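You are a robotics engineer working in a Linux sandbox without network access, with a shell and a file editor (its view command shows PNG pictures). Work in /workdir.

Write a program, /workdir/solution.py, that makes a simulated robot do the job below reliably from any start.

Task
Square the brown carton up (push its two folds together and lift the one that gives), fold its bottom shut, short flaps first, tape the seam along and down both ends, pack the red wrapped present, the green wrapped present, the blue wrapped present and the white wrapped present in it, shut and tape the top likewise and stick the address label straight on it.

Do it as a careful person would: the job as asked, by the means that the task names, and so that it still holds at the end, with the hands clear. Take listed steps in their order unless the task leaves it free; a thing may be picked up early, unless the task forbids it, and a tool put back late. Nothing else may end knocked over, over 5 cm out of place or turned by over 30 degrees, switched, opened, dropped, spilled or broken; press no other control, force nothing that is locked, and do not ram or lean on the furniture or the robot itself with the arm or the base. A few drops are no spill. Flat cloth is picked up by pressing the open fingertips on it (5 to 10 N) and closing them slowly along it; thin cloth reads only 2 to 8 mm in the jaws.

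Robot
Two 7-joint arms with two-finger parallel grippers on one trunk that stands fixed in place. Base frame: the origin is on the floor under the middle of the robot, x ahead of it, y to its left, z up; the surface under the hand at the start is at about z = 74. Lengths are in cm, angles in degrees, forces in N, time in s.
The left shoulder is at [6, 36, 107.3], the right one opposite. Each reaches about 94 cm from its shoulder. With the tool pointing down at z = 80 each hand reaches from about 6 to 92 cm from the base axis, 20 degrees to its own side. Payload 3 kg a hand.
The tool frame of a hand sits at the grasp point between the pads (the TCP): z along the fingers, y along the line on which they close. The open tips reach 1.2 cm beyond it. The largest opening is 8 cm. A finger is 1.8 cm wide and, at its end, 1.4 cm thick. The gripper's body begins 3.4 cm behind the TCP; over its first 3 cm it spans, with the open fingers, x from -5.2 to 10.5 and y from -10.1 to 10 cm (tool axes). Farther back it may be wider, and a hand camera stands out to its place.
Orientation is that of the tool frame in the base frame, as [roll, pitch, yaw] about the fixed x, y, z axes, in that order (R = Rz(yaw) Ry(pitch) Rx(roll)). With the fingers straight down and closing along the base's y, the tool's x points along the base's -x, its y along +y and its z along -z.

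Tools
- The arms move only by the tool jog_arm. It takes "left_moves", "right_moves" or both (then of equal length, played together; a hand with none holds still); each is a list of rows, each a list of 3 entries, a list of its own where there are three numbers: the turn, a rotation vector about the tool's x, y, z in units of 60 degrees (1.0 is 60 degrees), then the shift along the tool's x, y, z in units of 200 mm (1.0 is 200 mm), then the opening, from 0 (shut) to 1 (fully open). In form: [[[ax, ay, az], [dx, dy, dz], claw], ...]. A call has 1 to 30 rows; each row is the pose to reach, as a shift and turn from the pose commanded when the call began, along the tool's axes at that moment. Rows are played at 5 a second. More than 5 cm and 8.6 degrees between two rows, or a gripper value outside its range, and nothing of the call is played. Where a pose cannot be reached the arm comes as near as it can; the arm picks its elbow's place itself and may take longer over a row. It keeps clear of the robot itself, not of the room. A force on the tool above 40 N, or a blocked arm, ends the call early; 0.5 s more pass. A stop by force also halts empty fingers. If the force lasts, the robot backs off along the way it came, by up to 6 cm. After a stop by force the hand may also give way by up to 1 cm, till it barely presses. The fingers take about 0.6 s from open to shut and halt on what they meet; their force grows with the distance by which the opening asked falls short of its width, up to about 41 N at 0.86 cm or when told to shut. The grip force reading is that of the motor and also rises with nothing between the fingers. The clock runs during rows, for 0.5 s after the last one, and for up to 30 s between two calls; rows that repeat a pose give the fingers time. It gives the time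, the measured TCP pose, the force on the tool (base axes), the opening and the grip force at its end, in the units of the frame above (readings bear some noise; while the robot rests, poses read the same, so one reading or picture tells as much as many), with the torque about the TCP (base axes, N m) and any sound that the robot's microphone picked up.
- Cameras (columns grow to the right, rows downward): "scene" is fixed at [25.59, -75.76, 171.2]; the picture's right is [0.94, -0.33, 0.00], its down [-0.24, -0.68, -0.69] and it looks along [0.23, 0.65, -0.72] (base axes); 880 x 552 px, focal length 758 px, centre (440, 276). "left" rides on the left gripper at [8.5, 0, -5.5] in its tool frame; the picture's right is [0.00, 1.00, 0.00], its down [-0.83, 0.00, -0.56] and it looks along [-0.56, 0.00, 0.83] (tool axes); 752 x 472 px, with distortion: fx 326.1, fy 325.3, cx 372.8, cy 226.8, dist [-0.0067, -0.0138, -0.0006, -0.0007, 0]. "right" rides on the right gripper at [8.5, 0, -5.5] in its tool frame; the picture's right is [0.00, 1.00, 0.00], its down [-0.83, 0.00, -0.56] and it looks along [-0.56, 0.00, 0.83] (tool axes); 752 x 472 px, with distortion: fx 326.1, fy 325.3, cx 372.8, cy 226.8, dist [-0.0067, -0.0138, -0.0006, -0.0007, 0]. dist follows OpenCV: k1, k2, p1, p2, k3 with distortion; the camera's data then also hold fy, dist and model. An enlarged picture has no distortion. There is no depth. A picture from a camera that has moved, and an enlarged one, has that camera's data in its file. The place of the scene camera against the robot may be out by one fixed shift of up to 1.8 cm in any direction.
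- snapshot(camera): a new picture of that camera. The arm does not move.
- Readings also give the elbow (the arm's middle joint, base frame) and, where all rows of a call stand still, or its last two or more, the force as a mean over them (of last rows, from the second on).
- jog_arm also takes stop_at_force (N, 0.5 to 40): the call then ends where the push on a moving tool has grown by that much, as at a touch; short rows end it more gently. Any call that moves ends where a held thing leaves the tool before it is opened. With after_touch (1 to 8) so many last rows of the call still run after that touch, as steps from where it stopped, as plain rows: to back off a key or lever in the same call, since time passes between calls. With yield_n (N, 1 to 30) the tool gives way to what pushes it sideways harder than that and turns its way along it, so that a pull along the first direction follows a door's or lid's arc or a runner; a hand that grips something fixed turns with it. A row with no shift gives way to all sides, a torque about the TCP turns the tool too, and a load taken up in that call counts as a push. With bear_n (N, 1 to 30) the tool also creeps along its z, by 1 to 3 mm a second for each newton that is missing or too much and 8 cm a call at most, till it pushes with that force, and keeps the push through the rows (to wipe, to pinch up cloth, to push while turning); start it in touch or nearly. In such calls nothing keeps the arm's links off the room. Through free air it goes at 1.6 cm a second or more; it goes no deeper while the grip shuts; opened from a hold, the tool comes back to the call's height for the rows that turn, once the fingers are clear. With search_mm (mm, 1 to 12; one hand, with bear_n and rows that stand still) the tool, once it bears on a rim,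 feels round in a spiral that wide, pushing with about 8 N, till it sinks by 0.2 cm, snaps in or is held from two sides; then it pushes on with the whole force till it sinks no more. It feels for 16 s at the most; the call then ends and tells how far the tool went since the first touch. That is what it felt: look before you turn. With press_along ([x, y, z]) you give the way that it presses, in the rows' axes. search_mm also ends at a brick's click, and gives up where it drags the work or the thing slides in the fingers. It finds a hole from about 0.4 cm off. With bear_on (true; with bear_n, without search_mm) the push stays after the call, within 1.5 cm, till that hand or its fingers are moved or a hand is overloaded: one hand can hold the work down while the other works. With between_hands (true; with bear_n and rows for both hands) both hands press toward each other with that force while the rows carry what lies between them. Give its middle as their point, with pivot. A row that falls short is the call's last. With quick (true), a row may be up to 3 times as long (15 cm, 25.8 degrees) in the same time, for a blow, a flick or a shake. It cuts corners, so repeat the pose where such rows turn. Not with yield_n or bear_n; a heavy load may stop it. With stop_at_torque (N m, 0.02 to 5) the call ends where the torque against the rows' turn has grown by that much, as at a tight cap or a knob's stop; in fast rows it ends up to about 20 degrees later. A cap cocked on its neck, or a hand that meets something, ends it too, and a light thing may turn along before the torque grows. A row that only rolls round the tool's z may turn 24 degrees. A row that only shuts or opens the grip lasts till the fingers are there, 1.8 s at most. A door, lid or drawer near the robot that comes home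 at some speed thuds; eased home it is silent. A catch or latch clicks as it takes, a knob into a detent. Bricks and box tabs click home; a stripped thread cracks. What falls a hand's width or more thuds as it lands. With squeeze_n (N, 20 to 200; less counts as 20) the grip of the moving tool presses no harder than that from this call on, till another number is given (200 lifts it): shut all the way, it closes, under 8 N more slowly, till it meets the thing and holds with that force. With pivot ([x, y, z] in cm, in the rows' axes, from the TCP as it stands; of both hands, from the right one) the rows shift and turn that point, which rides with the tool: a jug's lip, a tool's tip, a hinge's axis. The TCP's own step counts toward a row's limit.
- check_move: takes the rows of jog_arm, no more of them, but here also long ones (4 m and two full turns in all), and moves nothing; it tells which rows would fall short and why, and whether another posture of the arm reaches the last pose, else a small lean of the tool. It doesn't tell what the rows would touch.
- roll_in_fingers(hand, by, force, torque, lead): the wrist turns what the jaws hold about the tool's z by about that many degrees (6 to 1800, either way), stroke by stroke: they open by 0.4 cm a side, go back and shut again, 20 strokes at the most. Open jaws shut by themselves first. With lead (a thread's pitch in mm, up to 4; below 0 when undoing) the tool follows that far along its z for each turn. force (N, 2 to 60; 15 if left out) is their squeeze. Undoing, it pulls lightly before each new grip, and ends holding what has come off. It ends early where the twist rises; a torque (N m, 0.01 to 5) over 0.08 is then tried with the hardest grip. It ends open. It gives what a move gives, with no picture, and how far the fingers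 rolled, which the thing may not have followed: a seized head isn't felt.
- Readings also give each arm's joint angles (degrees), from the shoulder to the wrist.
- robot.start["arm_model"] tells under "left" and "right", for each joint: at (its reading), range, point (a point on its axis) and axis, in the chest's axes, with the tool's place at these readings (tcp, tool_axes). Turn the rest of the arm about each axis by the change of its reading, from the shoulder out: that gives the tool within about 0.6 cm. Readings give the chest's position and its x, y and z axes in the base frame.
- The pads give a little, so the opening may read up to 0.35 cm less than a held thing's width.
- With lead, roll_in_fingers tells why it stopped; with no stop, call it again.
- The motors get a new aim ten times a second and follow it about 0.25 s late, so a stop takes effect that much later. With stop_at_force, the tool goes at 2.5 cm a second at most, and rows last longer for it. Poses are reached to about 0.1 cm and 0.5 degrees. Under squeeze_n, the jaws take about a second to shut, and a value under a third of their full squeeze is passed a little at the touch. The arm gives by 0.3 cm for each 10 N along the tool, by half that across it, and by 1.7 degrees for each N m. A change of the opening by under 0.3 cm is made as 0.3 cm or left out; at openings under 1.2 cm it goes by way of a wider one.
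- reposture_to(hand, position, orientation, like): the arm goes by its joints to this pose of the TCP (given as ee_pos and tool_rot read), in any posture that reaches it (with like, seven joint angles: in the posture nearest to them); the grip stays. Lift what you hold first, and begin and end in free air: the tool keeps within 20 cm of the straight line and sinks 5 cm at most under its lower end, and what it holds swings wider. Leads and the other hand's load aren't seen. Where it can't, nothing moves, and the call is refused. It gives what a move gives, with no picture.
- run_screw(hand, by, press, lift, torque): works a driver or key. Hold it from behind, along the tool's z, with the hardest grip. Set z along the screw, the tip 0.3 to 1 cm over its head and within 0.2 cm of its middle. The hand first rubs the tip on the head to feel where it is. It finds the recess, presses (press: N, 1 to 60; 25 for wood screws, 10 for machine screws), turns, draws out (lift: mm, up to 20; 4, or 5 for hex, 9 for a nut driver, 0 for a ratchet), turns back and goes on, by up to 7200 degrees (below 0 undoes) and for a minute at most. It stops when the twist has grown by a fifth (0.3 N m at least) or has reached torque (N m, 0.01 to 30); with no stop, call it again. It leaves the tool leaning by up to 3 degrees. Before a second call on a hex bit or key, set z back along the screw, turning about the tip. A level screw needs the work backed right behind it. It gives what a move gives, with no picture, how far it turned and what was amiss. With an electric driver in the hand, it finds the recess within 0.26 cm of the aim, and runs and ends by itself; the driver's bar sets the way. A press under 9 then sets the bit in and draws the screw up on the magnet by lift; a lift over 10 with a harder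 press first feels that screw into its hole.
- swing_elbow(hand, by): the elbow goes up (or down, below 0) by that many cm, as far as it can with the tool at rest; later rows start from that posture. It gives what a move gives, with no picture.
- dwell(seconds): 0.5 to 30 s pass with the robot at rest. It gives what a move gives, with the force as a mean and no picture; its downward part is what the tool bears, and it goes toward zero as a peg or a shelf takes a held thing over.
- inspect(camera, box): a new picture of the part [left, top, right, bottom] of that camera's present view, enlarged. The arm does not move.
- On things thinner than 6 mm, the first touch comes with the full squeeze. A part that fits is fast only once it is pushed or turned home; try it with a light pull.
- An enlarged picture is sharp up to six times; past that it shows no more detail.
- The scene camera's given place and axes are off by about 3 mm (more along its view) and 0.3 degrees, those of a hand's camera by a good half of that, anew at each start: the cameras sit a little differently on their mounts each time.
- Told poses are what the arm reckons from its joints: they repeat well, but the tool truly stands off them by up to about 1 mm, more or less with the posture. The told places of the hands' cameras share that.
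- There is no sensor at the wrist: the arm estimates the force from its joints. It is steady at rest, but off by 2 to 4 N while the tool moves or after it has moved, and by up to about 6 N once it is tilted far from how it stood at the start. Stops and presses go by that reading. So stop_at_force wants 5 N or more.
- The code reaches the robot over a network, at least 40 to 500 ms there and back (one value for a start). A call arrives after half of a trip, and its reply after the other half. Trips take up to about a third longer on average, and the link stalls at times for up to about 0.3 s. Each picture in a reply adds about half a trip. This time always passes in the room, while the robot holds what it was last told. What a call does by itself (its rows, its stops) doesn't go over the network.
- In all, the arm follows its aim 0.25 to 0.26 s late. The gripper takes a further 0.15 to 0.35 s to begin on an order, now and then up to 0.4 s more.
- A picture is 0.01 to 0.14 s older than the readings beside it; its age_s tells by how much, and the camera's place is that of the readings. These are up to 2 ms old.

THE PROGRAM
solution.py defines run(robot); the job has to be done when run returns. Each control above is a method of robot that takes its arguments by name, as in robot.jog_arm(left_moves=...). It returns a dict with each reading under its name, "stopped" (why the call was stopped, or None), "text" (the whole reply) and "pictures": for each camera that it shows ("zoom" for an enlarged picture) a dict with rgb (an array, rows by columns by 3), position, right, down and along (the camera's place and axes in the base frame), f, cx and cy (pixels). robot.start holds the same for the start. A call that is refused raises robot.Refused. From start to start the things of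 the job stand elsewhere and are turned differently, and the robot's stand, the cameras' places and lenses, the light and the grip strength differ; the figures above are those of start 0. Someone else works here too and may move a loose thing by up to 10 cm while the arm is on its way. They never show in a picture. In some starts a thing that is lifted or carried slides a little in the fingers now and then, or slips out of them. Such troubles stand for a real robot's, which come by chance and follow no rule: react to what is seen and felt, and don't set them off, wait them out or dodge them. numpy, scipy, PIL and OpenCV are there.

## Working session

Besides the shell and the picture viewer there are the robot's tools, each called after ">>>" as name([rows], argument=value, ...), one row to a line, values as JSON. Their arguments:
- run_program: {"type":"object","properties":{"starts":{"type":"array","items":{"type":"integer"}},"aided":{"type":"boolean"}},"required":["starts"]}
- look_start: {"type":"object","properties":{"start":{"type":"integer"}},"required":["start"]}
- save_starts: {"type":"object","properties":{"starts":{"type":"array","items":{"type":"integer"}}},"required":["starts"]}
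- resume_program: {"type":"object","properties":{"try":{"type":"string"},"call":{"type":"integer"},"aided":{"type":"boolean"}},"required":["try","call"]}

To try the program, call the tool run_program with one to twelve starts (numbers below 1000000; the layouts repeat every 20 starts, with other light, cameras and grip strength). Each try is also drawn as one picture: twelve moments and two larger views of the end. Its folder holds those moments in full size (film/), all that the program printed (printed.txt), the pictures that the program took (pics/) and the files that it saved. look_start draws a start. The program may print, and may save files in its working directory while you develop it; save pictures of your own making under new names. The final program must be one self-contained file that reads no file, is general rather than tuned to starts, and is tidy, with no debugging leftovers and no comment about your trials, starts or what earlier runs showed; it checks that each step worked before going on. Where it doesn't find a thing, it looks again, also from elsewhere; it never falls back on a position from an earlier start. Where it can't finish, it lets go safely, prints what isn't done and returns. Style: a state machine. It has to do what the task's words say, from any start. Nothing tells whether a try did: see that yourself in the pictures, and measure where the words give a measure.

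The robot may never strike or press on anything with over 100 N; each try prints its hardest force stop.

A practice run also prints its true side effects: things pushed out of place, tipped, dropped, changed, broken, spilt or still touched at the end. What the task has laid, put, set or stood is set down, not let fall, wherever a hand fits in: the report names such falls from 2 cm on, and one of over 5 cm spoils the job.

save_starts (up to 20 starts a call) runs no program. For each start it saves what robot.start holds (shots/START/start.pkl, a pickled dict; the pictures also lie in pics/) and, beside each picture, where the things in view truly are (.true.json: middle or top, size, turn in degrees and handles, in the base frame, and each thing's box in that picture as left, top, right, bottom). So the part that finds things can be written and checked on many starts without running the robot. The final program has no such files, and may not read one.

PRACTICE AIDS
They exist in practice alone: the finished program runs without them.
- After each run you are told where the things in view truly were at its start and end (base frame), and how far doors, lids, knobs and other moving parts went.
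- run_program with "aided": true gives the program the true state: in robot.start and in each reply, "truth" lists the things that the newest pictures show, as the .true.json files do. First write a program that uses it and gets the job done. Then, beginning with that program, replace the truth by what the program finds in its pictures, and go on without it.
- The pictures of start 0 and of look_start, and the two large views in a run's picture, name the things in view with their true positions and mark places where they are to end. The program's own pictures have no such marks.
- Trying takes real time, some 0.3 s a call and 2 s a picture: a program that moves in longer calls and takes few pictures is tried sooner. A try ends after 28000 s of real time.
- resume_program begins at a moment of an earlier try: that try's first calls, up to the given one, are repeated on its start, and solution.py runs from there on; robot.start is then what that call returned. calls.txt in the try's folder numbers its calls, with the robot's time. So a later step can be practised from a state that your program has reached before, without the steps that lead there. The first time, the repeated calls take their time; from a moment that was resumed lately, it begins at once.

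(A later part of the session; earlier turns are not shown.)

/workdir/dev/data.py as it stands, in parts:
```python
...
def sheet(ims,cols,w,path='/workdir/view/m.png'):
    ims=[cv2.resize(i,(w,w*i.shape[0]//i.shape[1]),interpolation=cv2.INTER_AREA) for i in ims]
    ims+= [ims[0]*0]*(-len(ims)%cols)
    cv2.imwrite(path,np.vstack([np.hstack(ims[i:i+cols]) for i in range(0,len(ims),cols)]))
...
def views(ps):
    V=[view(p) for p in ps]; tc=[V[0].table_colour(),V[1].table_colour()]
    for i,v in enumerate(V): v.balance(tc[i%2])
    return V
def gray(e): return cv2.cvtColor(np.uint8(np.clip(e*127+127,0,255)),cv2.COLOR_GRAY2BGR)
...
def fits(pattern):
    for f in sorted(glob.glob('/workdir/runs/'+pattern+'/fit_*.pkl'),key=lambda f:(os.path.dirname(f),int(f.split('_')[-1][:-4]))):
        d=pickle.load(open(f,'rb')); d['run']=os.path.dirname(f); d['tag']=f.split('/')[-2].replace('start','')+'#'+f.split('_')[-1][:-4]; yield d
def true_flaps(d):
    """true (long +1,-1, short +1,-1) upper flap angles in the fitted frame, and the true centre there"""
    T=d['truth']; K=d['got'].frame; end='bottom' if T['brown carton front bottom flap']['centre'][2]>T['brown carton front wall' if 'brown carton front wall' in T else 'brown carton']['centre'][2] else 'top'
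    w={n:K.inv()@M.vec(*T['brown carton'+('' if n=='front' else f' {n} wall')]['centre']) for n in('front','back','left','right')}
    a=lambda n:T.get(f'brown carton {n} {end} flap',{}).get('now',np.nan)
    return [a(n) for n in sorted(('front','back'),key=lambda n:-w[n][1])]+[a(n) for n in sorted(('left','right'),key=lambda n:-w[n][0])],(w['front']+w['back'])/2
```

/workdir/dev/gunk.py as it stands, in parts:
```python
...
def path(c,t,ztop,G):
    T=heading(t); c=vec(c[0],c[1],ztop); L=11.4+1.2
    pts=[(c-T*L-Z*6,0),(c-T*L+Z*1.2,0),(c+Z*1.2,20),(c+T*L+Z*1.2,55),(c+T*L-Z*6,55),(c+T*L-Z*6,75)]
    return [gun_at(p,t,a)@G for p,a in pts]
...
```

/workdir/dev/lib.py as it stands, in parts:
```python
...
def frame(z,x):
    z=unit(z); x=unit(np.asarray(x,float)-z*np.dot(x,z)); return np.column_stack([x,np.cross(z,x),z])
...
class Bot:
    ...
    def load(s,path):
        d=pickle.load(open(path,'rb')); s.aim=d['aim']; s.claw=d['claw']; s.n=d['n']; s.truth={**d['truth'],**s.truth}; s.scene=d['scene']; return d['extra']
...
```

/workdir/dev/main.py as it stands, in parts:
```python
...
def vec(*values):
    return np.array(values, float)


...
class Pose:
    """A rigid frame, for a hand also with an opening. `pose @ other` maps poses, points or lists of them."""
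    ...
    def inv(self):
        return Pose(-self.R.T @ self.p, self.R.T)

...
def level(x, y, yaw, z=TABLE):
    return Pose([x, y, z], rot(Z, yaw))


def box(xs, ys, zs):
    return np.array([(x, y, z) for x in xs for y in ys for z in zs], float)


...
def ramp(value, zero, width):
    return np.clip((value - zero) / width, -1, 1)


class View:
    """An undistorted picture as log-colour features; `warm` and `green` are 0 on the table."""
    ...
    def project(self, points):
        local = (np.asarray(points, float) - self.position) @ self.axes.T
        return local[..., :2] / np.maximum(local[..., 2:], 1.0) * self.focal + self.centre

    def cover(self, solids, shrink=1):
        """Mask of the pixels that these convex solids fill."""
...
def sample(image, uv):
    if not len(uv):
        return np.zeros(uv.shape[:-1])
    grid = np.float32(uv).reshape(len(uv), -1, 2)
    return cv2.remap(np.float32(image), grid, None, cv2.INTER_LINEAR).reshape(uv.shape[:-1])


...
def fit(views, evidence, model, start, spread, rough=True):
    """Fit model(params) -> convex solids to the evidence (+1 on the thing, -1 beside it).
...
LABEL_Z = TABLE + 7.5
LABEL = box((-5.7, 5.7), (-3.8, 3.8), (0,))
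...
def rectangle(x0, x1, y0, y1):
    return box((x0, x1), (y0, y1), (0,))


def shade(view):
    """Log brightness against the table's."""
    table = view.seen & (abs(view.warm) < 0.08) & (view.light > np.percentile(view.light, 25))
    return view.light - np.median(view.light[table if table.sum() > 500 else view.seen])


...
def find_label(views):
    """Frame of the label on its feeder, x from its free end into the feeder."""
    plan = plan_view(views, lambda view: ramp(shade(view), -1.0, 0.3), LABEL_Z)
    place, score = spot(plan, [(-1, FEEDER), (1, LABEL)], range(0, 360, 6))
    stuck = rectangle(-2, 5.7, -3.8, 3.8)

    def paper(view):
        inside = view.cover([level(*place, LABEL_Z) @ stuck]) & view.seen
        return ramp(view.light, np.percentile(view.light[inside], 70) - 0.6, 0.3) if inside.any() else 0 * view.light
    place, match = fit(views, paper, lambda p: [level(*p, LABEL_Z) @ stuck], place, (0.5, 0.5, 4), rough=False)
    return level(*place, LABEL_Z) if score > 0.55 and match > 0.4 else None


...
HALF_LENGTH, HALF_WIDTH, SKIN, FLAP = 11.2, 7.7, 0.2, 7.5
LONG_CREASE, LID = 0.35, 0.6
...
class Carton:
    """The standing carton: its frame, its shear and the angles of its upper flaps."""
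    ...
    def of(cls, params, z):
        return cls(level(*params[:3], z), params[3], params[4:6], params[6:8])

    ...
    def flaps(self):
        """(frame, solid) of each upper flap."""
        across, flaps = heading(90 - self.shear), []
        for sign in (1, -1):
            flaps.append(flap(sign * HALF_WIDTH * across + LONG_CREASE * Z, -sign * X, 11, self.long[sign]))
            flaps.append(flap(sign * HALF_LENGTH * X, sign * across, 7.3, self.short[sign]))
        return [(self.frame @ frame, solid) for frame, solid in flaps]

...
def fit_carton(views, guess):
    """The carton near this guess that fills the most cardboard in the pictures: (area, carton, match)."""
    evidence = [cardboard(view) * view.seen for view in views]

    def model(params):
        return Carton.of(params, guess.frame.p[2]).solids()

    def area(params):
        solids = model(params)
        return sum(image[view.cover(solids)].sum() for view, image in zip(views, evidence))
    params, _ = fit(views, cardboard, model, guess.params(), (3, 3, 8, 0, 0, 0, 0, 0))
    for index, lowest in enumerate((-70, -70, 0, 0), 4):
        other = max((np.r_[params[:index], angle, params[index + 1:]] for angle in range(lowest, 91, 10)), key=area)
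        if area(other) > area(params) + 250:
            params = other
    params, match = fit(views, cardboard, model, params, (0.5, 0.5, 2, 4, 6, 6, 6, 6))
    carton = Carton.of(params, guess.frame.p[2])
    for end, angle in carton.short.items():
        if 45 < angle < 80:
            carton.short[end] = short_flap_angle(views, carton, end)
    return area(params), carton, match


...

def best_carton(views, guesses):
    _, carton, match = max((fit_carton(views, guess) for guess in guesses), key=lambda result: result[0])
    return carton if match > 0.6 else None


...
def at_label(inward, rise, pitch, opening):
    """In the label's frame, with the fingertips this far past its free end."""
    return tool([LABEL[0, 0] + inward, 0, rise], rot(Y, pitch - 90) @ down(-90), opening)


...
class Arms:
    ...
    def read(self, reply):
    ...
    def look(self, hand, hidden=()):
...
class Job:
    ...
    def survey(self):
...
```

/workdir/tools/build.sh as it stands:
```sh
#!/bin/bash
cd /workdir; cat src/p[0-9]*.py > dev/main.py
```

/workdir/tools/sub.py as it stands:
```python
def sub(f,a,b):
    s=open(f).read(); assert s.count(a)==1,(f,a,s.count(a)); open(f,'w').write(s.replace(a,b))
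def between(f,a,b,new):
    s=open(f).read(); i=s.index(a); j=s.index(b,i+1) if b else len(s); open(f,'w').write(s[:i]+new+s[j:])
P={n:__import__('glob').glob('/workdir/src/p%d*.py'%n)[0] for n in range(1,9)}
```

View /workdir/view/m.png

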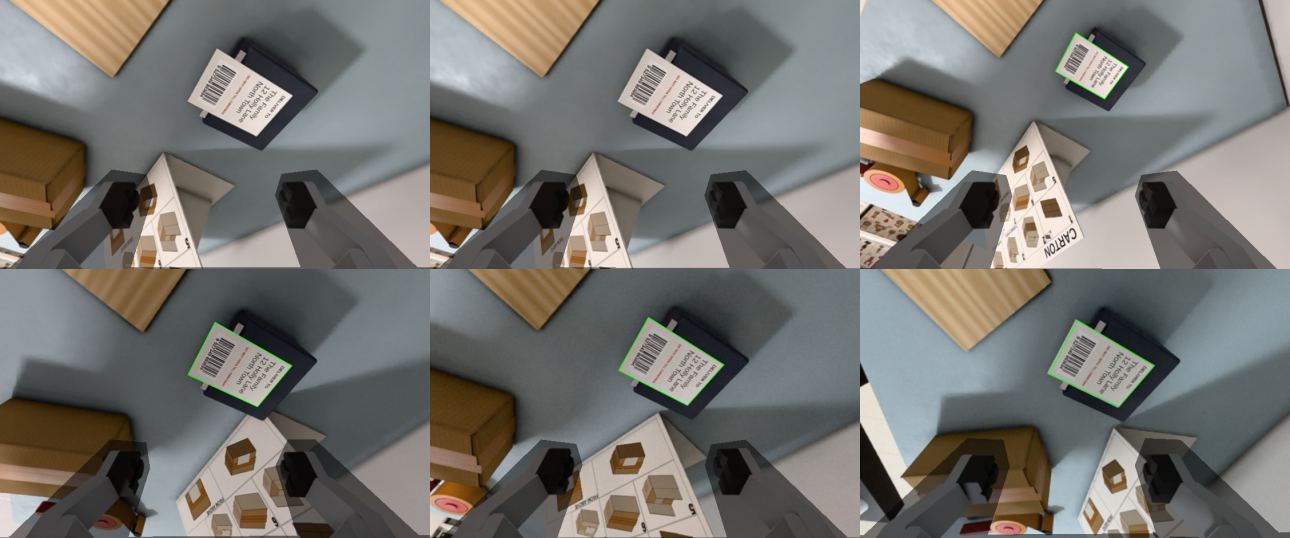

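```bash
cd /workdir/dev; cat > /tmp/a.py <<'E'
import sys; sys.path.insert(0,'/workdir/dev')
from data import *
import main as M, kin, lib
from main import *
out=[]
for n,ps,T in survey():
    t=T['address label']; L=level(*t['centre'][:2],t['yaw']+90,LABEL_Z); o=[n%20,*np.round(L.p[:2]),round(L.yaw)]
    for pitch in (50,56,62):
        P=L@at_label(1.2,0.4,pitch,0); P=lib.Pose(P.p,P.R)
        best=[]
        for q3 in (0,):
            q=np.array([0,35,q3,125,0,-15,-90.])
            lo=kin.M['left']['range'][5]; kin.M['left']['range'][5]=[-90,179]
            q,g,m,Pn=kin.ik('left',P,q); kin.M['left']['range'][5]=lo; best.append((np.round(q[[2,4,5]]).astype(int).tolist()))
        o+=best
    out.append(o)
for o in sorted(out,key=lambda o:o[1]): print(*o)
E
python3 /tmp/a.py; grep -E 'take_label:157[578]' ../runs/060_start111/log.txt ../runs/060_start109/log.txt| cut -c1-170
```

```text
17 60.0 29.0 10 [-10, 28, -38] [-13, 28, -28] [-18, 27, -17]
1 64.0 26.0 -16 [7, -7, -35] [7, -7, -25] [7, -7, -15]
6 65.0 25.0 12 [-18, 36, -28] [-23, 35, -18] [-27, 29, -8]
18 65.0 24.0 0 [-8, 18, -33] [-10, 17, -23] [-13, 16, -13]
8 66.0 24.0 18 [-28, 49, -20] [-34, 43, -11] [-36, 35, -3]
16 66.0 26.0 -5 [-2, 9, -34] [-4, 8, -24] [-5, 8, -14]
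11 67.0 20.0 -3 [-8, 20, -30] [-11, 19, -20] [-14, 16, -10]
13 67.0 27.0 -16 [9, -9, -31] [9, -9, -22] [10, -9, -12]
15 67.0 28.0 5 [-11, 20, -31] [-13, 19, -21] [-16, 17, -11]
19 67.0 21.0 -11 [0, 6, -31] [-2, 5, -21] [-3, 5, -11]
0 70.0 24.0 0 [-9, 16, -27] [-11, 15, -17] [-13, 13, -8]
12 70.0 20.0 0 [-13, 24, -24] [-16, 21, -15] [-18, 17, -5]
5 71.0 26.0 14 [-25, 37, -19] [-28, 32, -10] [-29, 25, -2]
14 72.0 30.0 2 [-8, 11, -27] [-9, 10, -17] [-9, 9, -7]
2 73.0 29.0 -23 [20, -24, -21] [21, -22, -12] [21, -19, -3]
4 74.0 22.0 -1 [-11, 16, -22] [-12, 14, -13] [-13, 12, -4]
7 75.0 20.0 0 [-15, 21, -19] [-17, 18, -10] [-17, 14, 0]
10 75.0 20.0 0 [-15, 21, -19] [-17, 18, -10] [-17, 14, 0]
9 78.0 20.0 11 [-31, 33, -9] [-31, 27, -1] [-29, 21, 7]
3 84.0 26.0 11 [-25, 24, -7] [-24, 20, 1] [-22, 16, 10]
../runs/060_start111/log.txt:#321 t665  take_label:1575 | l[60.9,20.6,82.8] F[1,0,0] o4.52 g0 q[11,27,1,121,-142,10,59]
../runs/060_start111/log.txt:#322 t666  take_label:1577 | l[61.0,20.6,83.3] F[2,1,8] o0.37 g37 q[11,26,2,122,-143,10,59]
../runs/060_start111/log.txt:#323 t671  take_label:1578 | l[62.6,20.4,94.3] F[1,0,-2] o0.03 g36 q[10,13,2,126,-138,10,54]
../runs/060_start109/log.txt:#340 t734  take_label:1575 | l[72.6,19.1,82.8] F[0,1,-2] o4.45 g0 q[23,40,-14,105,-90,8,23]
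../runs/060_start109/log.txt:#341 t735  take_label:1577 | l[72.7,19.1,83.5] F[-2,4,11] o0.41 g30 q[23,39,-14,105,-92,8,25]
../runs/060_start109/log.txt:#342 t740  take_label:1578 | l[74.2,19.4,94.2] F[0,2,-1] o0.03 g30 q[26,28,-16,108,-96,12,26]
```

```bash
cd /workdir/dev; cat > /tmp/lab.py <<'E'
import sys; sys.path.insert(0,'/workdir/dev')
from data import *
import main as M
from main import *
def cases():
    for n,ps,T in survey():
        yield 's%d'%n,views(ps[:2]),T['address label']
    for run in sorted(glob.glob('/workdir/runs/0[56][90]_*')):
        ns=[int(m) for m in re.findall(r'#(\d+) snapshot left take_label',open(run+'/log.txt').read())][:3]
        V=[look(run,2),look(run,3)] if os.path.exists(run+'/look_2.pkl') else None
        if not V: continue
        t={**V[0].truth,**V[1].truth}.get('address label')
        if not t: continue
        yield run[-3:],V,t
        for n in ns: yield run[-3:]+'#%d'%n,[look(run,n)],t
if __name__=='__main__':
  for tag,V,t in cases():
    L=level(*t['centre'][:2],t['yaw']+90,LABEL_Z); v=V[0]
    a=v.cover([L@(LABEL*0.9)])&v.seen; b=v.cover([L@rectangle(-3,8.2,-5.7,5.7)])&~v.cover([L@(LABEL*1.08)])&v.seen
    s=shade(v); print(tag,'%.2f %.2f | %.2f %.2f'%(np.median(s[a]),np.median(s[b]),np.median(v.warm[a]),np.median(v.warm[b])),end=';  ')
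E
python3 /tmp/lab.py
```

```text
s20 0.13 -1.59 | 0.17 -0.17;  s41 0.25 -1.34 | 0.16 -0.14;  s22 0.09 -1.65 | 0.20 -0.02;  s23 0.01 -1.64 | 0.18 -0.22;  s24 0.02 -1.78 | 0.19 0.20;  s25 0.10 -1.64 | 0.18 -0.16;  s26 0.15 -1.53 | 0.15 -0.05;  s27 0.08 -1.70 | 0.21 0.01;  s28 0.28 -1.28 | 0.15 0.00;  s29 0.10 -1.48 | 0.21 -0.22;  s30 0.09 -1.56 | 0.19 -0.11;  s31 0.25 -1.37 | 0.17 -0.31;  s32 0.18 -1.53 | 0.17 -0.26;  s33 0.22 -1.37 | 0.16 -0.18;  s34 0.01 -1.82 | 0.18 -0.18;  s35 0.22 -1.42 | 0.16 -0.17;  s36 0.21 -1.26 | 0.14 0.03;  s37 0.26 -1.31 | 0.16 -0.21;  s38 0.28 -1.39 | 0.17 -0.35;  s39 0.20 -1.44 | 0.16 -0.15;  100 0.06 -1.55 | 0.21 -0.00;  101 0.18 -1.49 | 0.17 -0.08;  102 0.04 -1.47 | 0.20 -0.23;  103 0.25 -1.32 | 0.16 -0.20;  104 0.05 -1.44 | 0.19 -0.30;  106 0.12 -1.65 | 0.17 -0.14;  107 0.17 -1.19 | 0.16 -0.12;  107#326 0.33 -1.12 | 0.17 -0.15;  108 0.16 -1.41 | 0.17 -0.04;  108#330 0.43 -0.96 | 0.16 -0.09;  108#332 0.43 -0.96 | 0.16 -0.09;  108#334 0.33 -1.02 | 0.17 -0.08;  109 0.25 -1.21 | 0.16 -0.14;  109#338 0.44 -1.08 | 0.17 -0.18;  110 0.23 -1.08 | 0.16 -0.07;  111 0.15 -1.53 | 0.17 -0.08;  111#319 0.24 -1.52 | 0.20 -0.10;  112 0.13 -1.39 | 0.21 -0.02;  112#331 0.32 -1.16 | 0.16 -0.12;  113 0.05 -1.59 | 0.18 -0.18;  113#318 0.17 -1.38 | 0.21 -0.13;  113#332 0.17 -1.38 | 0.21 -0.12;  113#346 0.18 -1.39 | 0.21 -0.12;  114 -0.05 -1.67 | 0.20 0.05;  114#325 0.39 -1.08 | 0.16 -0.04;  
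```

```bash
cd /workdir/dev; cat > /tmp/a.py <<'E'
import sys; sys.path.insert(0,'/workdir/dev')
from data import *
import main as M, cam
from main import *
def rect(v,pts):
    c=cam.load(v.path); im=cv2.undistort(c['rgb'],*cam.KD(c))[...,::-1]
    uv=np.float32(v.project(pts)); o=cv2.remap(im,uv,None,cv2.INTER_LINEAR); r=[np.uint8(np.clip(o*(110/np.median(o[...,1]+1.)),0,255))]
    for ch in (v.warm,v.green):
        w=cv2.remap(np.float32(ch),uv,None,cv2.INTER_LINEAR); r.append(gray((w-np.median(w))/0.4))
    return np.vstack(r)
ims=[]
for s in (107,108,109,111,112,113,114):
    run=f'/workdir/runs/060_start{s}'; K=[d for d in fits(f'060_start{s}')][-1]['got'].frame
    n=int(re.findall(r'#(\d+) snapshot left take_label',open(run+'/log.txt').read())[0]); v=look(run,n)
    a,b=np.meshgrid(np.arange(-9,9,0.1),np.arange(1.5,-11,-0.1)); ims.append(rect(v,K@np.stack([0*a+11.4,a,b],-1))); print((K.inv()@v.position).round())
sheet(ims,7,180)
E
python3 /tmp/a.py
```

```text
[24. 35. 20.]
[25. 40. 20.]
[25. 36. 20.]
[23. 35. 20.]
[29. 23. 20.]
[22. 34. 20.]
[24. 43. 20.]
```

View /workdir/view/m.png

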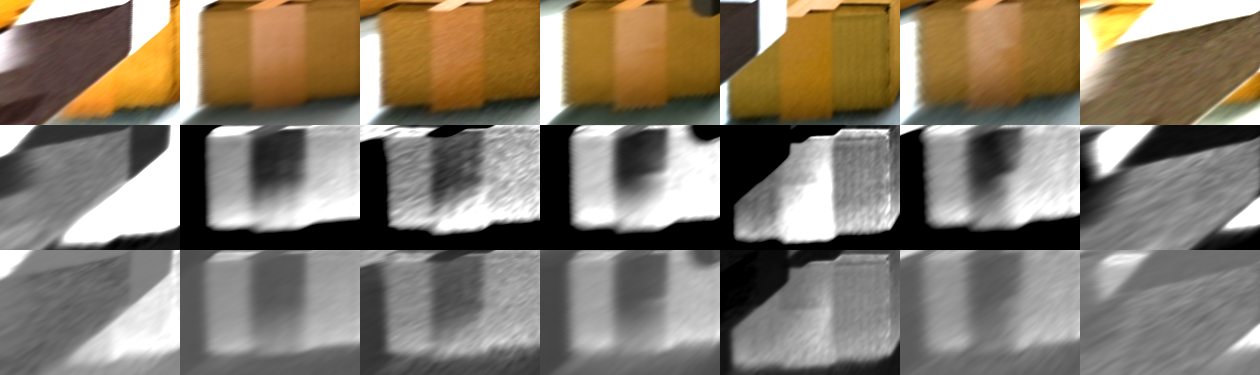

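```bash
cd /workdir/runs; cat > ../tools/tapes.py <<'E'
import sys,re
for run in sys.argv[1:]:
    out=[]; cur=None
    for l in open(run+'/log.txt'):
        if l.startswith('== >tape'): cur=[]; out.append(cur)
        elif l.startswith('== >'): cur=None
        elif cur is not None and l.startswith('#'):
            w=l.split()[2].split(':')[0]; r=l.count('rip'); s='S'*l.count('snap'); F=re.search(r'FK\[(.*?)\]',l); g=re.search(r'\| r.*? g(\d+)',l)
            if F:
                F=[int(x) for x in F.group(1).split(',')]
                if w=='roll_on_wall': cur.append(f'w{r}({F[0]})'+s)
                elif w=='roll_on_lid': cur.append(f'{r}'+s)
                elif r or s: cur.append(f't{r}'+s)
                if len(cur)==1: G=g.group(1)
    for c in out: print(run[-3:],'g'+G,' '.join(c))
E
python3 ../tools/tapes.py 060_start*
```

```text
107 g22 w2(2) w0(1) 1 0 1 1 1 1 1 1 t1 w2(-7) w0(0) t0S
107 g22 w3(4)S w0(2) 1 0 1 1 1 1 2 1 t1 w3(-6)S w0(-1) t0S
108 g31 w2(6) w0(2) 1 0 1 1 1 1 2 1 t1 w3(-9) w0(0) t0S
108 g31 w3(6)S w0(1) 0 1 1 1 1 1 2 2 t1 w3(-9)S w0(-1) t0S
109 g30 w2(7) w0(3) 0 1 0 1 1 1 1 1 t1 w2(-8) w0(2) t0S
109 g30 w3(8)S w0(3) 0 1 1 1 1 1 2 2 t1 w2(-4) w1(1)S t0S
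111 g37 w2(2) w0(-3) 0 1 0 1 1 1 3 1 t1 w2(-12) w0(-2) t0S
111 g37 w3(3)S w0(-3) 0 1 1 1 1 1 2 1 t1 w3(-12)S w0(-3) t0S
112 g31 w2(8) w0(5) 1 0 1 1 1 1 2 1 t1 w3(-3) w0(3) t0S
112 g31 w3(10)S w0(5) 1 0 1 1 1 1 3 1 t1 w3(-4)S w0(3) t0S
113 g30 w2(9) w0(4) 1 0 1 2 1 1 1 1 w3(-7) w0(3) t0S
113 g30 w3(10)S w0(5) 1 0 1 1 1 1 2 1 t1 w2(-6) w0(4) t0S
114 g45 w2(3) w0(-3) 1 0 1 1 1 1 1 1 t1 w2(-13) w0(-3) t0S
114 g45 w3(3)S w0(-3) 0 1 1 1 1 1 1 2 t1 w2(-12) w1(-3)S t0S
```

```bash
cd /workdir/dev; ls ../runs/060_start107/film | tail -4; cat > /tmp/a.py <<'E'
import sys; sys.path.insert(0,'/workdir/dev')
from data import *
import main as M, cam
from main import *
ims=[]
for s in (107,108,109,111,112,113,114):
    run=f'/workdir/runs/060_start{s}'; K=[d for d in fits(f'060_start{s}')][-1]['got'].frame
    c=cam.load(run+'/pics/000_scene.png'); v=View(c); f=sorted(glob.glob(run+'/film/*.png')+glob.glob(run+'/film/*.jpg')); f=[x for x in f if 'end' not in x][-1]
    im=cv2.imread(f); u=(v.project(K@vec(-6,0,-3))*im.shape[1]/880).astype(int); ims.append(cv2.resize(im[u[1]-100:u[1]+100,u[0]-110:u[0]+110],(440,400),interpolation=cv2.INTER_CUBIC))
sheet(ims,4,320)
E
python3 /tmp/a.py
```

```text
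08_366s.png
09_458s.png
10_632s.png
11_739s.png
```

View /workdir/view/m.png

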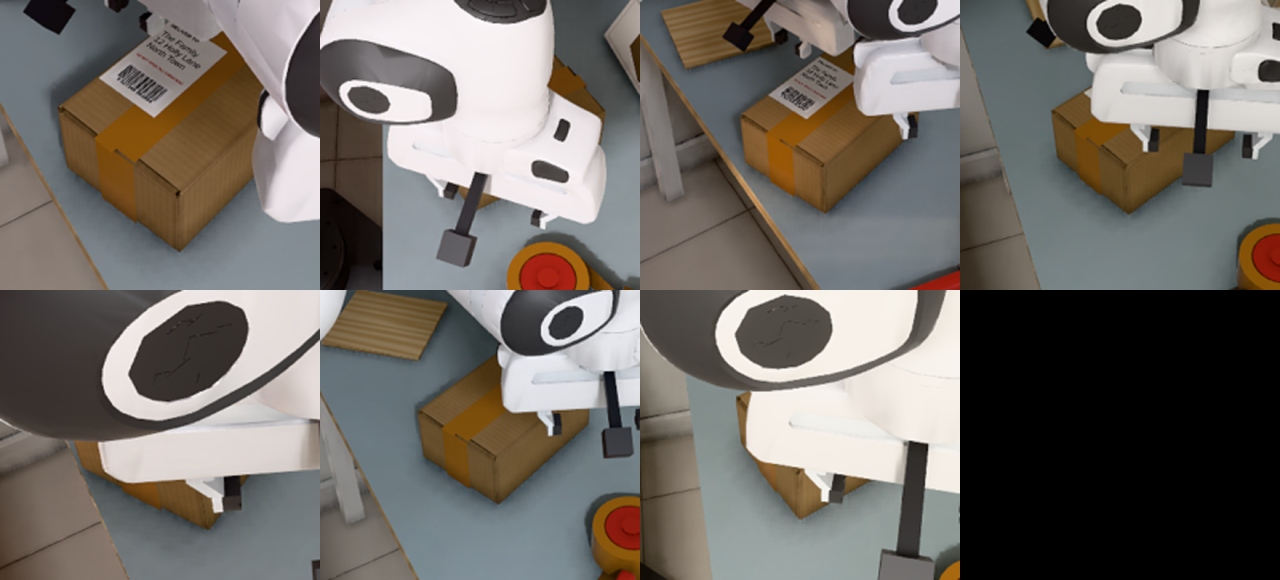

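```bash
cd /workdir/dev; cat > /tmp/a.py <<'E'
import sys; sys.path.insert(0,'/workdir/dev')
from data import *
import main as M, cam
from main import *
ims=[]
for s in (107,109,111,113,114,112):
    run=f'/workdir/runs/060_start{s}'; c=cam.load(run+'/pics/000_scene.png'); v=View(c)
    ts={int(m[0]):float(m[1]) for m in re.findall(r'^#(\d+) t(\d+)',open(run+'/log.txt').read(),re.M)}
    F=[(max(t for n,t in ts.items() if n<=int(d['tag'].split('#')[1])),d['got'].frame) for d in fits(f'060_start{s}')]
    for f in sorted(glob.glob(run+'/film/*.png'))[6:11]:
        t=int(f.split('_')[-1][:-5]); K=min(F,key=lambda x:abs(x[0]-t))[1]
        a,b=np.meshgrid(np.arange(10,-10,-0.1),np.arange(3,-12,-0.1)); uv=np.float32(v.project(K@np.stack([0*a-11.4,a,b+LID],-1)))
        o=cv2.remap(cv2.imread(f),uv,None,cv2.INTER_CUBIC); o=np.uint8(np.clip(o*1.5,0,255))
        for k in range(0,11): o[30+10*k,:(12 if k%5==0 else 5)]=(0,255,0)
        cv2.putText(o,f'{s} {t} z{K.p[2]:.0f}',(40,14),0,0.45,(255,0,0)); ims.append(o)
sheet(ims,5,200)
E
python3 /tmp/a.py
```

```text
(no output)
```

View /workdir/view/m.png

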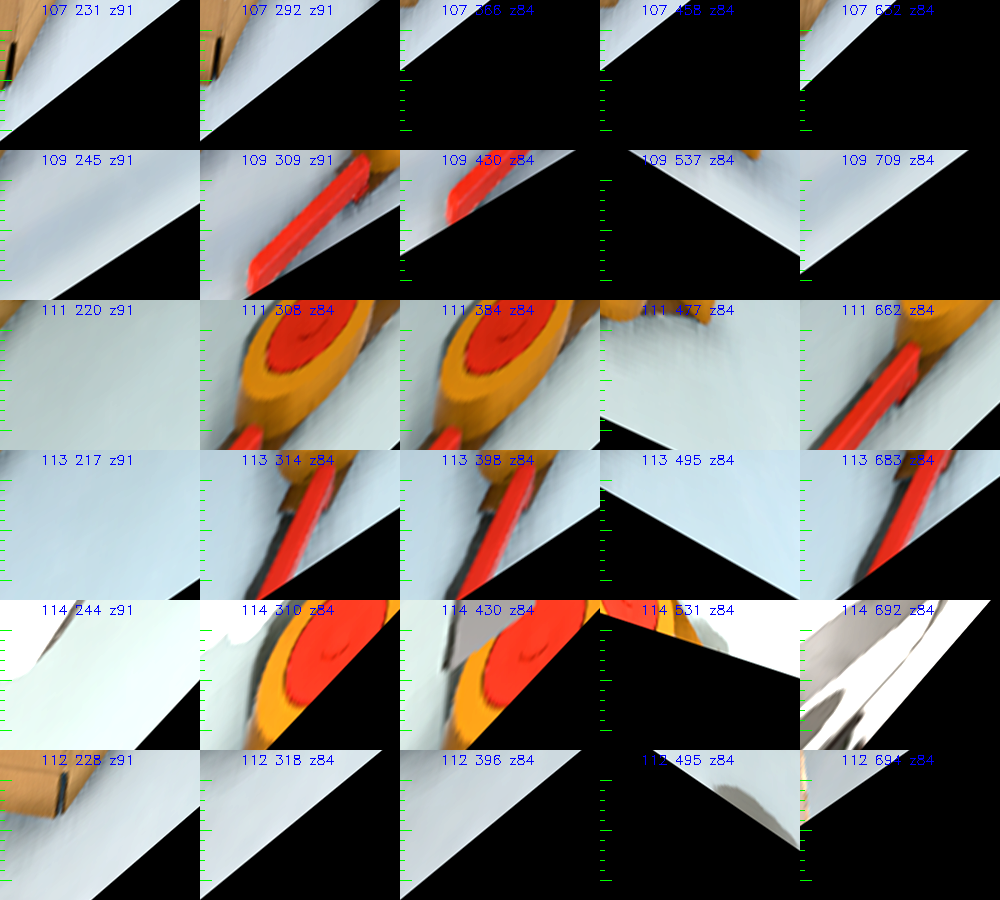

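```bash
cd /workdir/dev; sed -i "s|o=cv2.remap(cv2.imread(f),uv,None|im=cv2.imread(f); o=cv2.remap(im,uv*np.float32(im.shape[1]/880),None|; s/for s in (107,109,111,113,114,112)/for s in (107,109,111,113)/" /tmp/a.py; python3 /tmp/a.py
```

```text
(no output)
```

View /workdir/view/m.png

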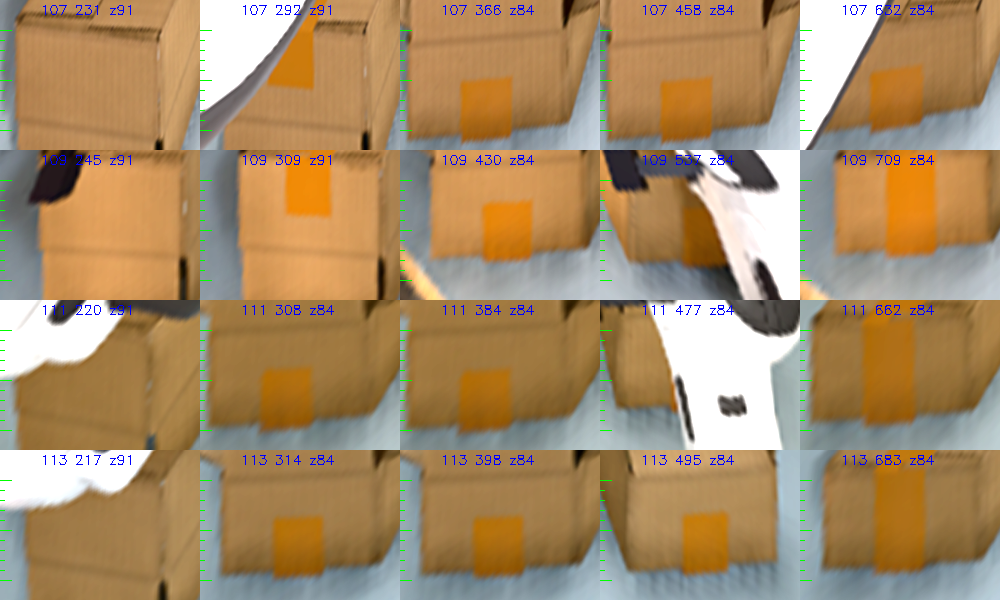

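```bash
cd /workdir; cat > /tmp/ed.py <<'E'
from sub import *
between(P[4],"    params, _ = fit(views, cardboard, model, guess.params(), (3, 3, 8","def best_carton",'''
    def refined(params):
        return fit(views, cardboard, model, params, (0.5, 0.5, 2, 4, 6, 6, 6, 6))
    params, match = refined(fit(views, cardboard, model, guess.params(), (3, 3, 8, 0, 0, 0, 0, 0))[0])
    for index, lowest in enumerate((-70, -70, 0, 0), 4):
        angles = np.arange(90, max(lowest, params[index] - 100) - 1, -10)
        other = max((np.r_[params[:index], angle, params[index + 1:]] for angle in angles), key=area)
        if area(other) > area(params) + 250:
            params, match = refined(other)
    return area(params), Carton.of(params, guess.frame.p[2]), match


def taped_share(views, frame):
    """How much of the seam shows the tape, which is warmer in colour than the card on either side of it."""
    points = frame @ box(np.arange(-10, 10.1, 1), (-5, -0.7, 0.7, 5), (LID,)).reshape(-1, 4, 3)
    taped = []
    for view in views:
        warm = sample(view.warm, view.project(points))
        taped.append(warm[:, 1:3].min(1) - warm[:, ::3].mean(1) > 0.25)
    return np.mean(np.any(taped, 0))


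''')
sub(P[3],"ramp(shade(view), -1.0, 0.3), LABEL_Z)","ramp(shade(view), -0.6, 0.3), LABEL_Z)")
E
cd tools; python3 -c "import sys; sys.path.insert(0,'.'); exec(open('/tmp/ed.py').read())"; bash build.sh; cd ../dev
cat > /tmp/fit2.py <<'E'
import sys; sys.path.insert(0,'/workdir/dev')
from data import *
import main as M
from main import *
rows=[]; part=int(sys.argv[1]); rng=np.random.default_rng(part); tp=[]
for i,d in enumerate([d for p in ('059_*','060_*') for d in fits(p)]):
    if i%2!=part: continue
    try: t,c=true_flaps(d)
    except KeyError: continue
    V=[look(d['run'],k) for k in d['looks']]; t=np.array(t)
    if None in V or np.hypot(*c[:2])>2 or np.isnan(t).any(): continue
    guess=min(d['guesses'],key=lambda g:abs(g.frame.p[2]-d['got'].frame.p[2])); z=guess.frame.p[2]; p=guess.params()
    nominal=np.array([-64,-5,0,47,90])[np.argmin(abs(t[:2,None]-[-64,-5,0,47,90]),1)],np.array([0,60,88])[np.argmin(abs(t[2:,None]-[0,60,88]),1)]
    p[4:]=np.r_[nominal[0],nominal[1]]
    a,g,m=fit_carton(V,Carton.of(p,z)); e=g.params()[4:]-t
    if abs(e).max()>10: print('right guess',d['tag'],g.params()[4:].round(),t.round(),'m%.2f'%m)
    rows.append([*(g.frame.inv()@(d['got'].frame@c))[:2],*e,m])
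    if t[:2].min()>30 and len(V)==2: tp.append((round(t[0]),round(taped_share(V,g.frame),2)))
    k=rng.integers(4); 
    if k>1 and t[0]>30: k-=2
    nxt={-64:-5,-5:47,0:47,47:90,90:47,60:0,88:0}; p[4+k]=(nxt[p[4+k]] if k<2 else 60-p[4+k])
    a,g,m=fit_carton(V,Carton.of(p,z)); e=g.params()[4:]-t
    if abs(e).max()>13: print('   wrong guess',d['tag'],k,p[4+k],g.params()[4:].round(),t.round(),'m%.2f'%m)
rows=np.array(rows); print(len(rows),np.percentile(abs(rows),[50,90,100],axis=0).round(2).tolist(), np.percentile(rows[:,-1],[0,2,10])); print(sorted(tp))
E
(python3 /tmp/fit2.py 0 > /tmp/f0.txt 2>&1 & python3 /tmp/fit2.py 1 > /tmp/f1.txt 2>&1; wait); sort /tmp/f0.txt /tmp/f1.txt | sed 's/np.float64//g' | cut -c1-420
```

```text
   wrong guess 059_100#111 1 90.0 [49. 91. 88. 88.] [52. 52. 89. 89.] m0.82
   wrong guess 059_100#57 3 60.0 [30.  1.  1.  0.] [-0. -0.  0.  0.] m0.82
   wrong guess 059_100#74 2 0.0 [ 2. -2. 90. 60.] [ 1. -0. 60. 63.] m0.81
   wrong guess 059_100#90 0 90.0 [91. 50. 90. 89.] [46. 52. 89. 89.] m0.83
   wrong guess 059_101#116 0 90.0 [92. 54. 89. 88.] [45. 52. 89. 89.] m0.72
   wrong guess 059_101#167 1 47.0 [ 90. -30.  88.  88.] [90. 90. 90. 90.] m0.66
   wrong guess 059_101#306 3 60.0 [40. -7.  4.  2.] [-7. -7.  1. -1.] m0.88
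   wrong guess 059_101#323 2 0.0 [-4. -9. 90. 60.] [-7. -7. 62. 61.] m0.81
   wrong guess 059_101#83 3 60.0 [30.  1.  1.  1.] [ 0. -0.  0.  0.] m0.91
   wrong guess 059_102#39 3 60.0 [20. -1.  2.  4.] [0. 0. 0. 0.] m0.76
   wrong guess 059_102#48 3 0.0 [-3.  1. 60. 90.] [ 0.  0. 60. 61.] m0.82
   wrong guess 059_102#71 0 90.0 [50. 39. 88. 88.] [45. 52. 89. 89.] m0.73
   wrong guess 059_102#75 1 47.0 [90. 47. 88. 88.] [88. 89. 90. 90.] m0.77
   wrong guess 059_103#138 3 60.0 [ 2.  3.  0. 60.] [ 0.  1.  1. -1.] m0.80
   wrong guess 059_103#155 3 60.0 [-68. -67.  -0.  60.] [-64. -65.   1.  -1.] m0.73
   wrong guess 059_103#41 0 47.0 [47. -3.  3.  0.] [ 0. -3.  0.  0.] m0.96
   wrong guess 059_103#50 3 0.0 [-2. -1. 60. 90.] [ 0. -3. 61. 60.] m0.95
   wrong guess 059_103#73 1 90.0 [51. 91. 89. 87.] [46. 52. 89. 89.] m0.88
   wrong guess 059_106#106 0 90.0 [93. 52. 90. 90.] [51. 52. 89. 89.] m0.73
   wrong guess 059_106#47 2 60.0 [50. -0.  5.  2.] [ 0. -4.  0.  0.] m0.85
   wrong guess 059_106#64 3 0.0 [ 3. -6. 60. 90.] [ 0. -4. 51. 64.] m0.76
   wrong guess 059_106#80 1 90.0 [85.  1. 88. 88.] [45. 52. 89. 89.] m0.64
   wrong guess 059_106#84 1 47.0 [90. 47. 88. 88.] [88. 88. 90. 90.] m0.75
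   wrong guess 060_107#244 0 47.0 [47. -5.  3. -0.] [-6. -8.  0.  0.] m0.84
   wrong guess 060_107#253 0 47.0 [ 91. -10.  60.  60.] [-6. -8. 60. 60.] m0.78
   wrong guess 060_107#278 0 90.0 [90. 42. 88. 88.] [39. 40. 88. 88.] m0.81
   wrong guess 060_107#47 0 47.0 [47.  2.  0.  1.] [-0.  0.  0.  0.] m0.81
   wrong guess 060_107#56 3 0.0 [-4.  4. 60. 90.] [ 0.  0. 60. 62.] m0.85
   wrong guess 060_107#64 3 0.0 [ 1. -2. 60. 90.] [ 0. -0. 60. 62.] m0.79
   wrong guess 060_107#81 0 90.0 [92. 50. 90. 91.] [50. 53. 89. 89.] m0.84
   wrong guess 060_108#133 1 47.0 [90. 42. 89. 88.] [90. 90. 90. 90.] m0.75
   wrong guess 060_108#248 0 47.0 [ 47. -13.   2.  -2.] [-6. -7.  1. -1.] m0.73
   wrong guess 060_108#282 1 90.0 [41. 90. 86. 87.] [39. 40. 88. 88.] m0.75
   wrong guess 060_109#273 2 0.0 [-6. -8. 34. 60.] [-8. -6. 61. 61.] m0.78
   wrong guess 060_109#290 0 90.0 [91. 42. 88. 88.] [39. 40. 88. 88.] m0.85
   wrong guess 060_109#47 3 0.0 [-4.  4. 60. 90.] [ 0.  0. 62. 61.] m0.79
   wrong guess 060_109#72 0 90.0 [93. 52. 89. 89.] [50. 53. 89. 89.] m0.85
   wrong guess 060_109#76 0 47.0 [60. 90. 88. 88.] [90. 90. 90. 90.] m0.77
   wrong guess 060_109#81 1 90.0 [50. 91. 88. 90.] [51. 53. 89. 89.] m0.85
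   wrong guess 060_109#85 1 47.0 [ 90. -54.  88.  88.] [89. 89. 90. 90.] m0.64
   wrong guess 060_109#90 0 90.0 [94. 52. 88. 90.] [51. 53. 89. 89.] m0.85
   wrong guess 060_109#94 1 47.0 [ 90. -52.  88.  88.] [89. 89. 90. 90.] m0.64
   wrong guess 060_110#46 2 0.0 [-3.  4. 90. 60.] [ 1. -0. 61. 62.] m0.94
   wrong guess 060_110#54 3 0.0 [ 1. -2. 60. 90.] [ 1. -0. 61. 62.] m0.77
   wrong guess 060_110#71 1 90.0 [51. 91. 88. 88.] [50. 53. 89. 89.] m0.81
   wrong guess 060_110#75 1 47.0 [ 91. -50.  88.  88.] [90. 90. 90. 90.] m0.63
   wrong guess 060_110#81 0 90.0 [92. 52. 88. 88.] [51. 53. 89. 89.] m0.83
   wrong guess 060_110#91 0 90.0 [92. 52. 88. 88.] [52. 53. 89. 89.] m0.82
   wrong guess 060_110#95 1 47.0 [ 91. -52.  88.  88.] [90. 90. 90. 90.] m0.66
   wrong guess 060_111#237 2 60.0 [39. -4.  2. -0.] [-8. -7.  1. -0.] m0.71
   wrong guess 060_111#254 3 0.0 [-6. -8. 60. 18.] [-8. -7. 59. 60.] m0.72
   wrong guess 060_111#271 1 90.0 [43. 90. 86. 88.] [39. 40. 88. 88.] m0.79
   wrong guess 060_111#47 0 47.0 [47.  1. 60. 60.] [-0. -3. 60. 61.] m0.72
   wrong guess 060_111#55 3 0.0 [-1. -3. 60. 13.] [-0. -3. 60. 61.] m0.74
   wrong guess 060_112#258 0 47.0 [90. -9. 60. 60.] [-8. -7. 54. 51.] m0.84
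   wrong guess 060_112#266 2 0.0 [-8. -4. 90. 60.] [-8. -7. 54. 51.] m0.79
   wrong guess 060_112#283 1 90.0 [44. 91. 87. 88.] [39. 40. 88. 88.] m0.81
   wrong guess 060_112#59 1 47.0 [-5. 40. 42. 64.] [ 0.  0. 60. 62.] m0.44
   wrong guess 060_112#83 0 90.0 [90. 53. 88. 89.] [50. 53. 89. 89.] m0.86
   wrong guess 060_113#233 1 47.0 [ 8. -5.  4. -1.] [-6. -8.  1. -1.] m0.88
   wrong guess 060_113#250 3 0.0 [ -5. -10.  60.  90.] [-6. -8. 54. 51.] m0.81
   wrong guess 060_113#266 1 90.0 [47. 90. 84. 83.] [38. 40. 88. 88.] m0.83
   wrong guess 060_113#46 3 0.0 [-2.  2. 60. 90.] [ 0. -0. 61. 61.] m0.84
   wrong guess 060_113#70 1 90.0 [49. 90. 88. 88.] [50. 53. 89. 89.] m0.84
   wrong guess 060_114#242 3 60.0 [40. -6.  4. -1.] [-6. -9.  1. -1.] m0.83
   wrong guess 060_114#251 3 0.0 [ -3. -10.  60.  90.] [-5. -9. 61. 61.] m0.83
   wrong guess 060_114#276 0 90.0 [89. 42. 88. 88.] [39. 40. 88. 88.] m0.81
   wrong guess 060_114#46 2 60.0 [39. -3.  1. -1.] [ 0. -5.  0.  0.] m0.80
   wrong guess 060_114#55 0 47.0 [96. -3. 60. 60.] [ 1. -5. 50. 64.] m0.86
   wrong guess 060_114#63 2 0.0 [ 1. -6. 35. 60.] [ 0. -5. 50. 64.] m0.78
   wrong guess 060_114#80 0 90.0 [91. 51. 89. 90.] [50. 53. 89. 89.] m0.81
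102 [[0.13, 0.09, 1.14, 2.02, 1.7, 1.7, 0.83], [0.39, 0.22, 4.2, 4.03, 5.32, 3.57, 0.92], [0.45, 0.71, 97.6, 8.45, 9.38, 9.53, 1.0]] [0.61728395 0.73299966 0.7627473 ]
102 [[0.13, 0.13, 1.0, 1.74, 1.7, 1.66, 0.84], [0.36, 0.3, 5.96, 4.08, 5.23, 3.38, 0.9], [1.07, 0.55, 41.07, 50.85, 9.51, 9.24, 0.99]] [0.64525994 0.69566463 0.7406153 ]
[(38, (0.0)), (39, (0.0)), (39, (0.0)), (39, (0.0)), (45, (0.0)), (45, (0.0)), (45, (0.14)), (46, (0.0)), (50, (0.0)), (50, (0.0)), (50, (0.0)), (50, (0.0)), (51, (0.0)), (51, (0.0)), (52, (0.0)), (90, (1.0)), (90, (1.0)), (90, (1.0)), (90, (1.0)), (90, (1.0)), (90, (1.0)), (90, (1.0)), (90, (1.0)), (90, (1.0)), (90, (1.0)), (90, (1.0)), (90, (1.0)), (90, (1.0))]
[(39, (0.0)), (39, (0.0)), (39, (0.52)), (46, (0.0)), (49, (0.0)), (50, (0.0)), (50, (0.0)), (50, (0.0)), (51, (0.0)), (51, (0.0)), (52, (0.0)), (90, (1.0)), (90, (1.0)), (90, (1.0)), (90, (1.0)), (90, (1.0)), (90, (1.0)), (90, (1.0)), (90, (1.0)), (90, (1.0))]
right guess 059_101#343 [39. 41. 88. 88.] [29. 39. 88. 88.] m0.80
right guess 059_106#80 [86.  1. 88. 88.] [45. 52. 89. 89.] m0.65
right guess 060_107#244 [ 5. -4.  0. -1.] [-6. -8.  0.  0.] m0.83
right guess 060_112#258 [90. -9. 60. 60.] [-8. -7. 54. 51.] m0.84
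right guess 060_112#283 [49. 42. 88. 88.] [39. 40. 88. 88.] m0.84
right guess 060_113#233 [ 5. -5.  4. -1.] [-6. -8.  1. -1.] m0.88
right guess 060_113#70 [69. 50. 91. 88.] [50. 53. 89. 89.] m0.84
```

```bash
cd /workdir/dev; cat > /tmp/a.py <<'E'
import sys; sys.path.insert(0,'/workdir/dev')
from data import *
import main as M
from main import *
ims=[]
for run,n in (('060_start107',81),('060_start107',244),('060_start112',258),('060_start110',71)):
    d=pickle.load(open(f'/workdir/runs/{run}/fit_{n}.pkl','rb')); d['run']=run; t,c=true_flaps(d); row=[]
    for k in d['looks']:
        v=look('/workdir/runs/'+run,k); col=[]
        for i,fi in enumerate((0,2,1,3)):
            xs=np.arange(-7,7,0.05); im=[]
            for a in np.arange(t[i]-15,t[i]+15,0.5):
                q=d['got'].params(); q[4+i]=a; f,s=Carton.of(q,d['got'].frame.p[2]).flaps()[fi]
                im.append(sample(v.light,v.project(f@np.c_[xs,0*xs,0*xs+FLAP])))
            im=np.array(im); hp=im-cv2.blur(im,(31,1)); F=abs(np.fft.rfft(hp*np.hanning(len(xs)),2048))/len(xs)*4; fr=np.fft.rfftfreq(2048,0.05); F[:,fr<0.6]=0
            j=np.unravel_index(F.argmax(),F.shape); print(n,i,round(t[i]),'at %.0f f%.3f amp%.2f'%(j[0]/2-15,fr[j[1]],F.max()),end='; ')
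            col.append(gray((im-im.mean())/1.5))
        row.append(np.vstack(col)); print()
    ims.append(np.hstack(row))
sheet(ims,2,560)
E
python3 /tmp/a.py
```

```text
81 0 50 at 10 f1.270 amp0.02; 81 1 53 at 1 f1.309 amp0.23; 81 2 89 at -10 f0.664 amp0.10; 81 3 89 at -15 f0.684 amp0.14; 
81 0 50 at 2 f1.299 amp0.18; 81 1 53 at 12 f0.928 amp0.07; 81 2 89 at -11 f0.713 amp0.14; 81 3 89 at -15 f0.664 amp0.23; 
244 0 -6 at -1 f1.309 amp0.27; 244 1 -8 at 4 f1.299 amp0.06; 244 2 0 at 4 f1.309 amp0.35; 244 3 0 at -7 f0.693 amp0.23; 
244 0 -6 at -0 f1.309 amp0.23; 244 1 -8 at 3 f1.309 amp0.05; 244 2 0 at -15 f0.781 amp0.05; 244 3 0 at 0 f1.299 amp0.44; 
258 0 -8 at 5 f1.309 amp0.19; 258 1 -7 at -2 f1.309 amp0.05; 258 2 54 at 10 f0.801 amp0.05; 258 3 51 at 2 f1.309 amp0.15; 
258 0 -8 at 4 f1.289 amp0.17; 258 1 -7 at -6 f1.289 amp0.04; 258 2 54 at 0 f1.279 amp0.11; 258 3 51 at 12 f0.791 amp0.12; 
71 0 50 at 8 f1.260 amp0.02; 71 1 53 at 2 f1.309 amp0.23; 71 2 89 at -15 f0.703 amp0.11; 71 3 89 at -15 f0.713 amp0.15; 
71 0 50 at 3 f1.279 amp0.33; 71 1 53 at 7 f0.605 amp0.16; 71 2 89 at -10 f0.723 amp0.18; 71 3 89 at -15 f0.654 amp0.25; Traceback (most recent call last):
  File "/tmp/a.py", line 20, in <module>
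    sheet(ims,2,560)
    ~~~~~^^^^^^^^^^^
  File "/workdir/dev/data.py", line 30, in sheet
    cv2.imwrite(path,np.vstack([np.hstack(ims[i:i+cols]) for i in range(0,len(ims),cols)]))
                                ~~~~~~~~~^^^^^^^^^^^^^^^
    return _nx.concatenate(arrs, 1, dtype=dtype, casting=casting)
           ~~~~~~~~~~~~~~~^^^^^^^^^^^^^^^^^^^^^^^^^^^^^^^^^^^^^^^
ValueError: all the input array dimensions except for the concatenation axis must match exactly, but along dimension 0, the array at index 0 has size 242 and the array at index 1 has size 240
```

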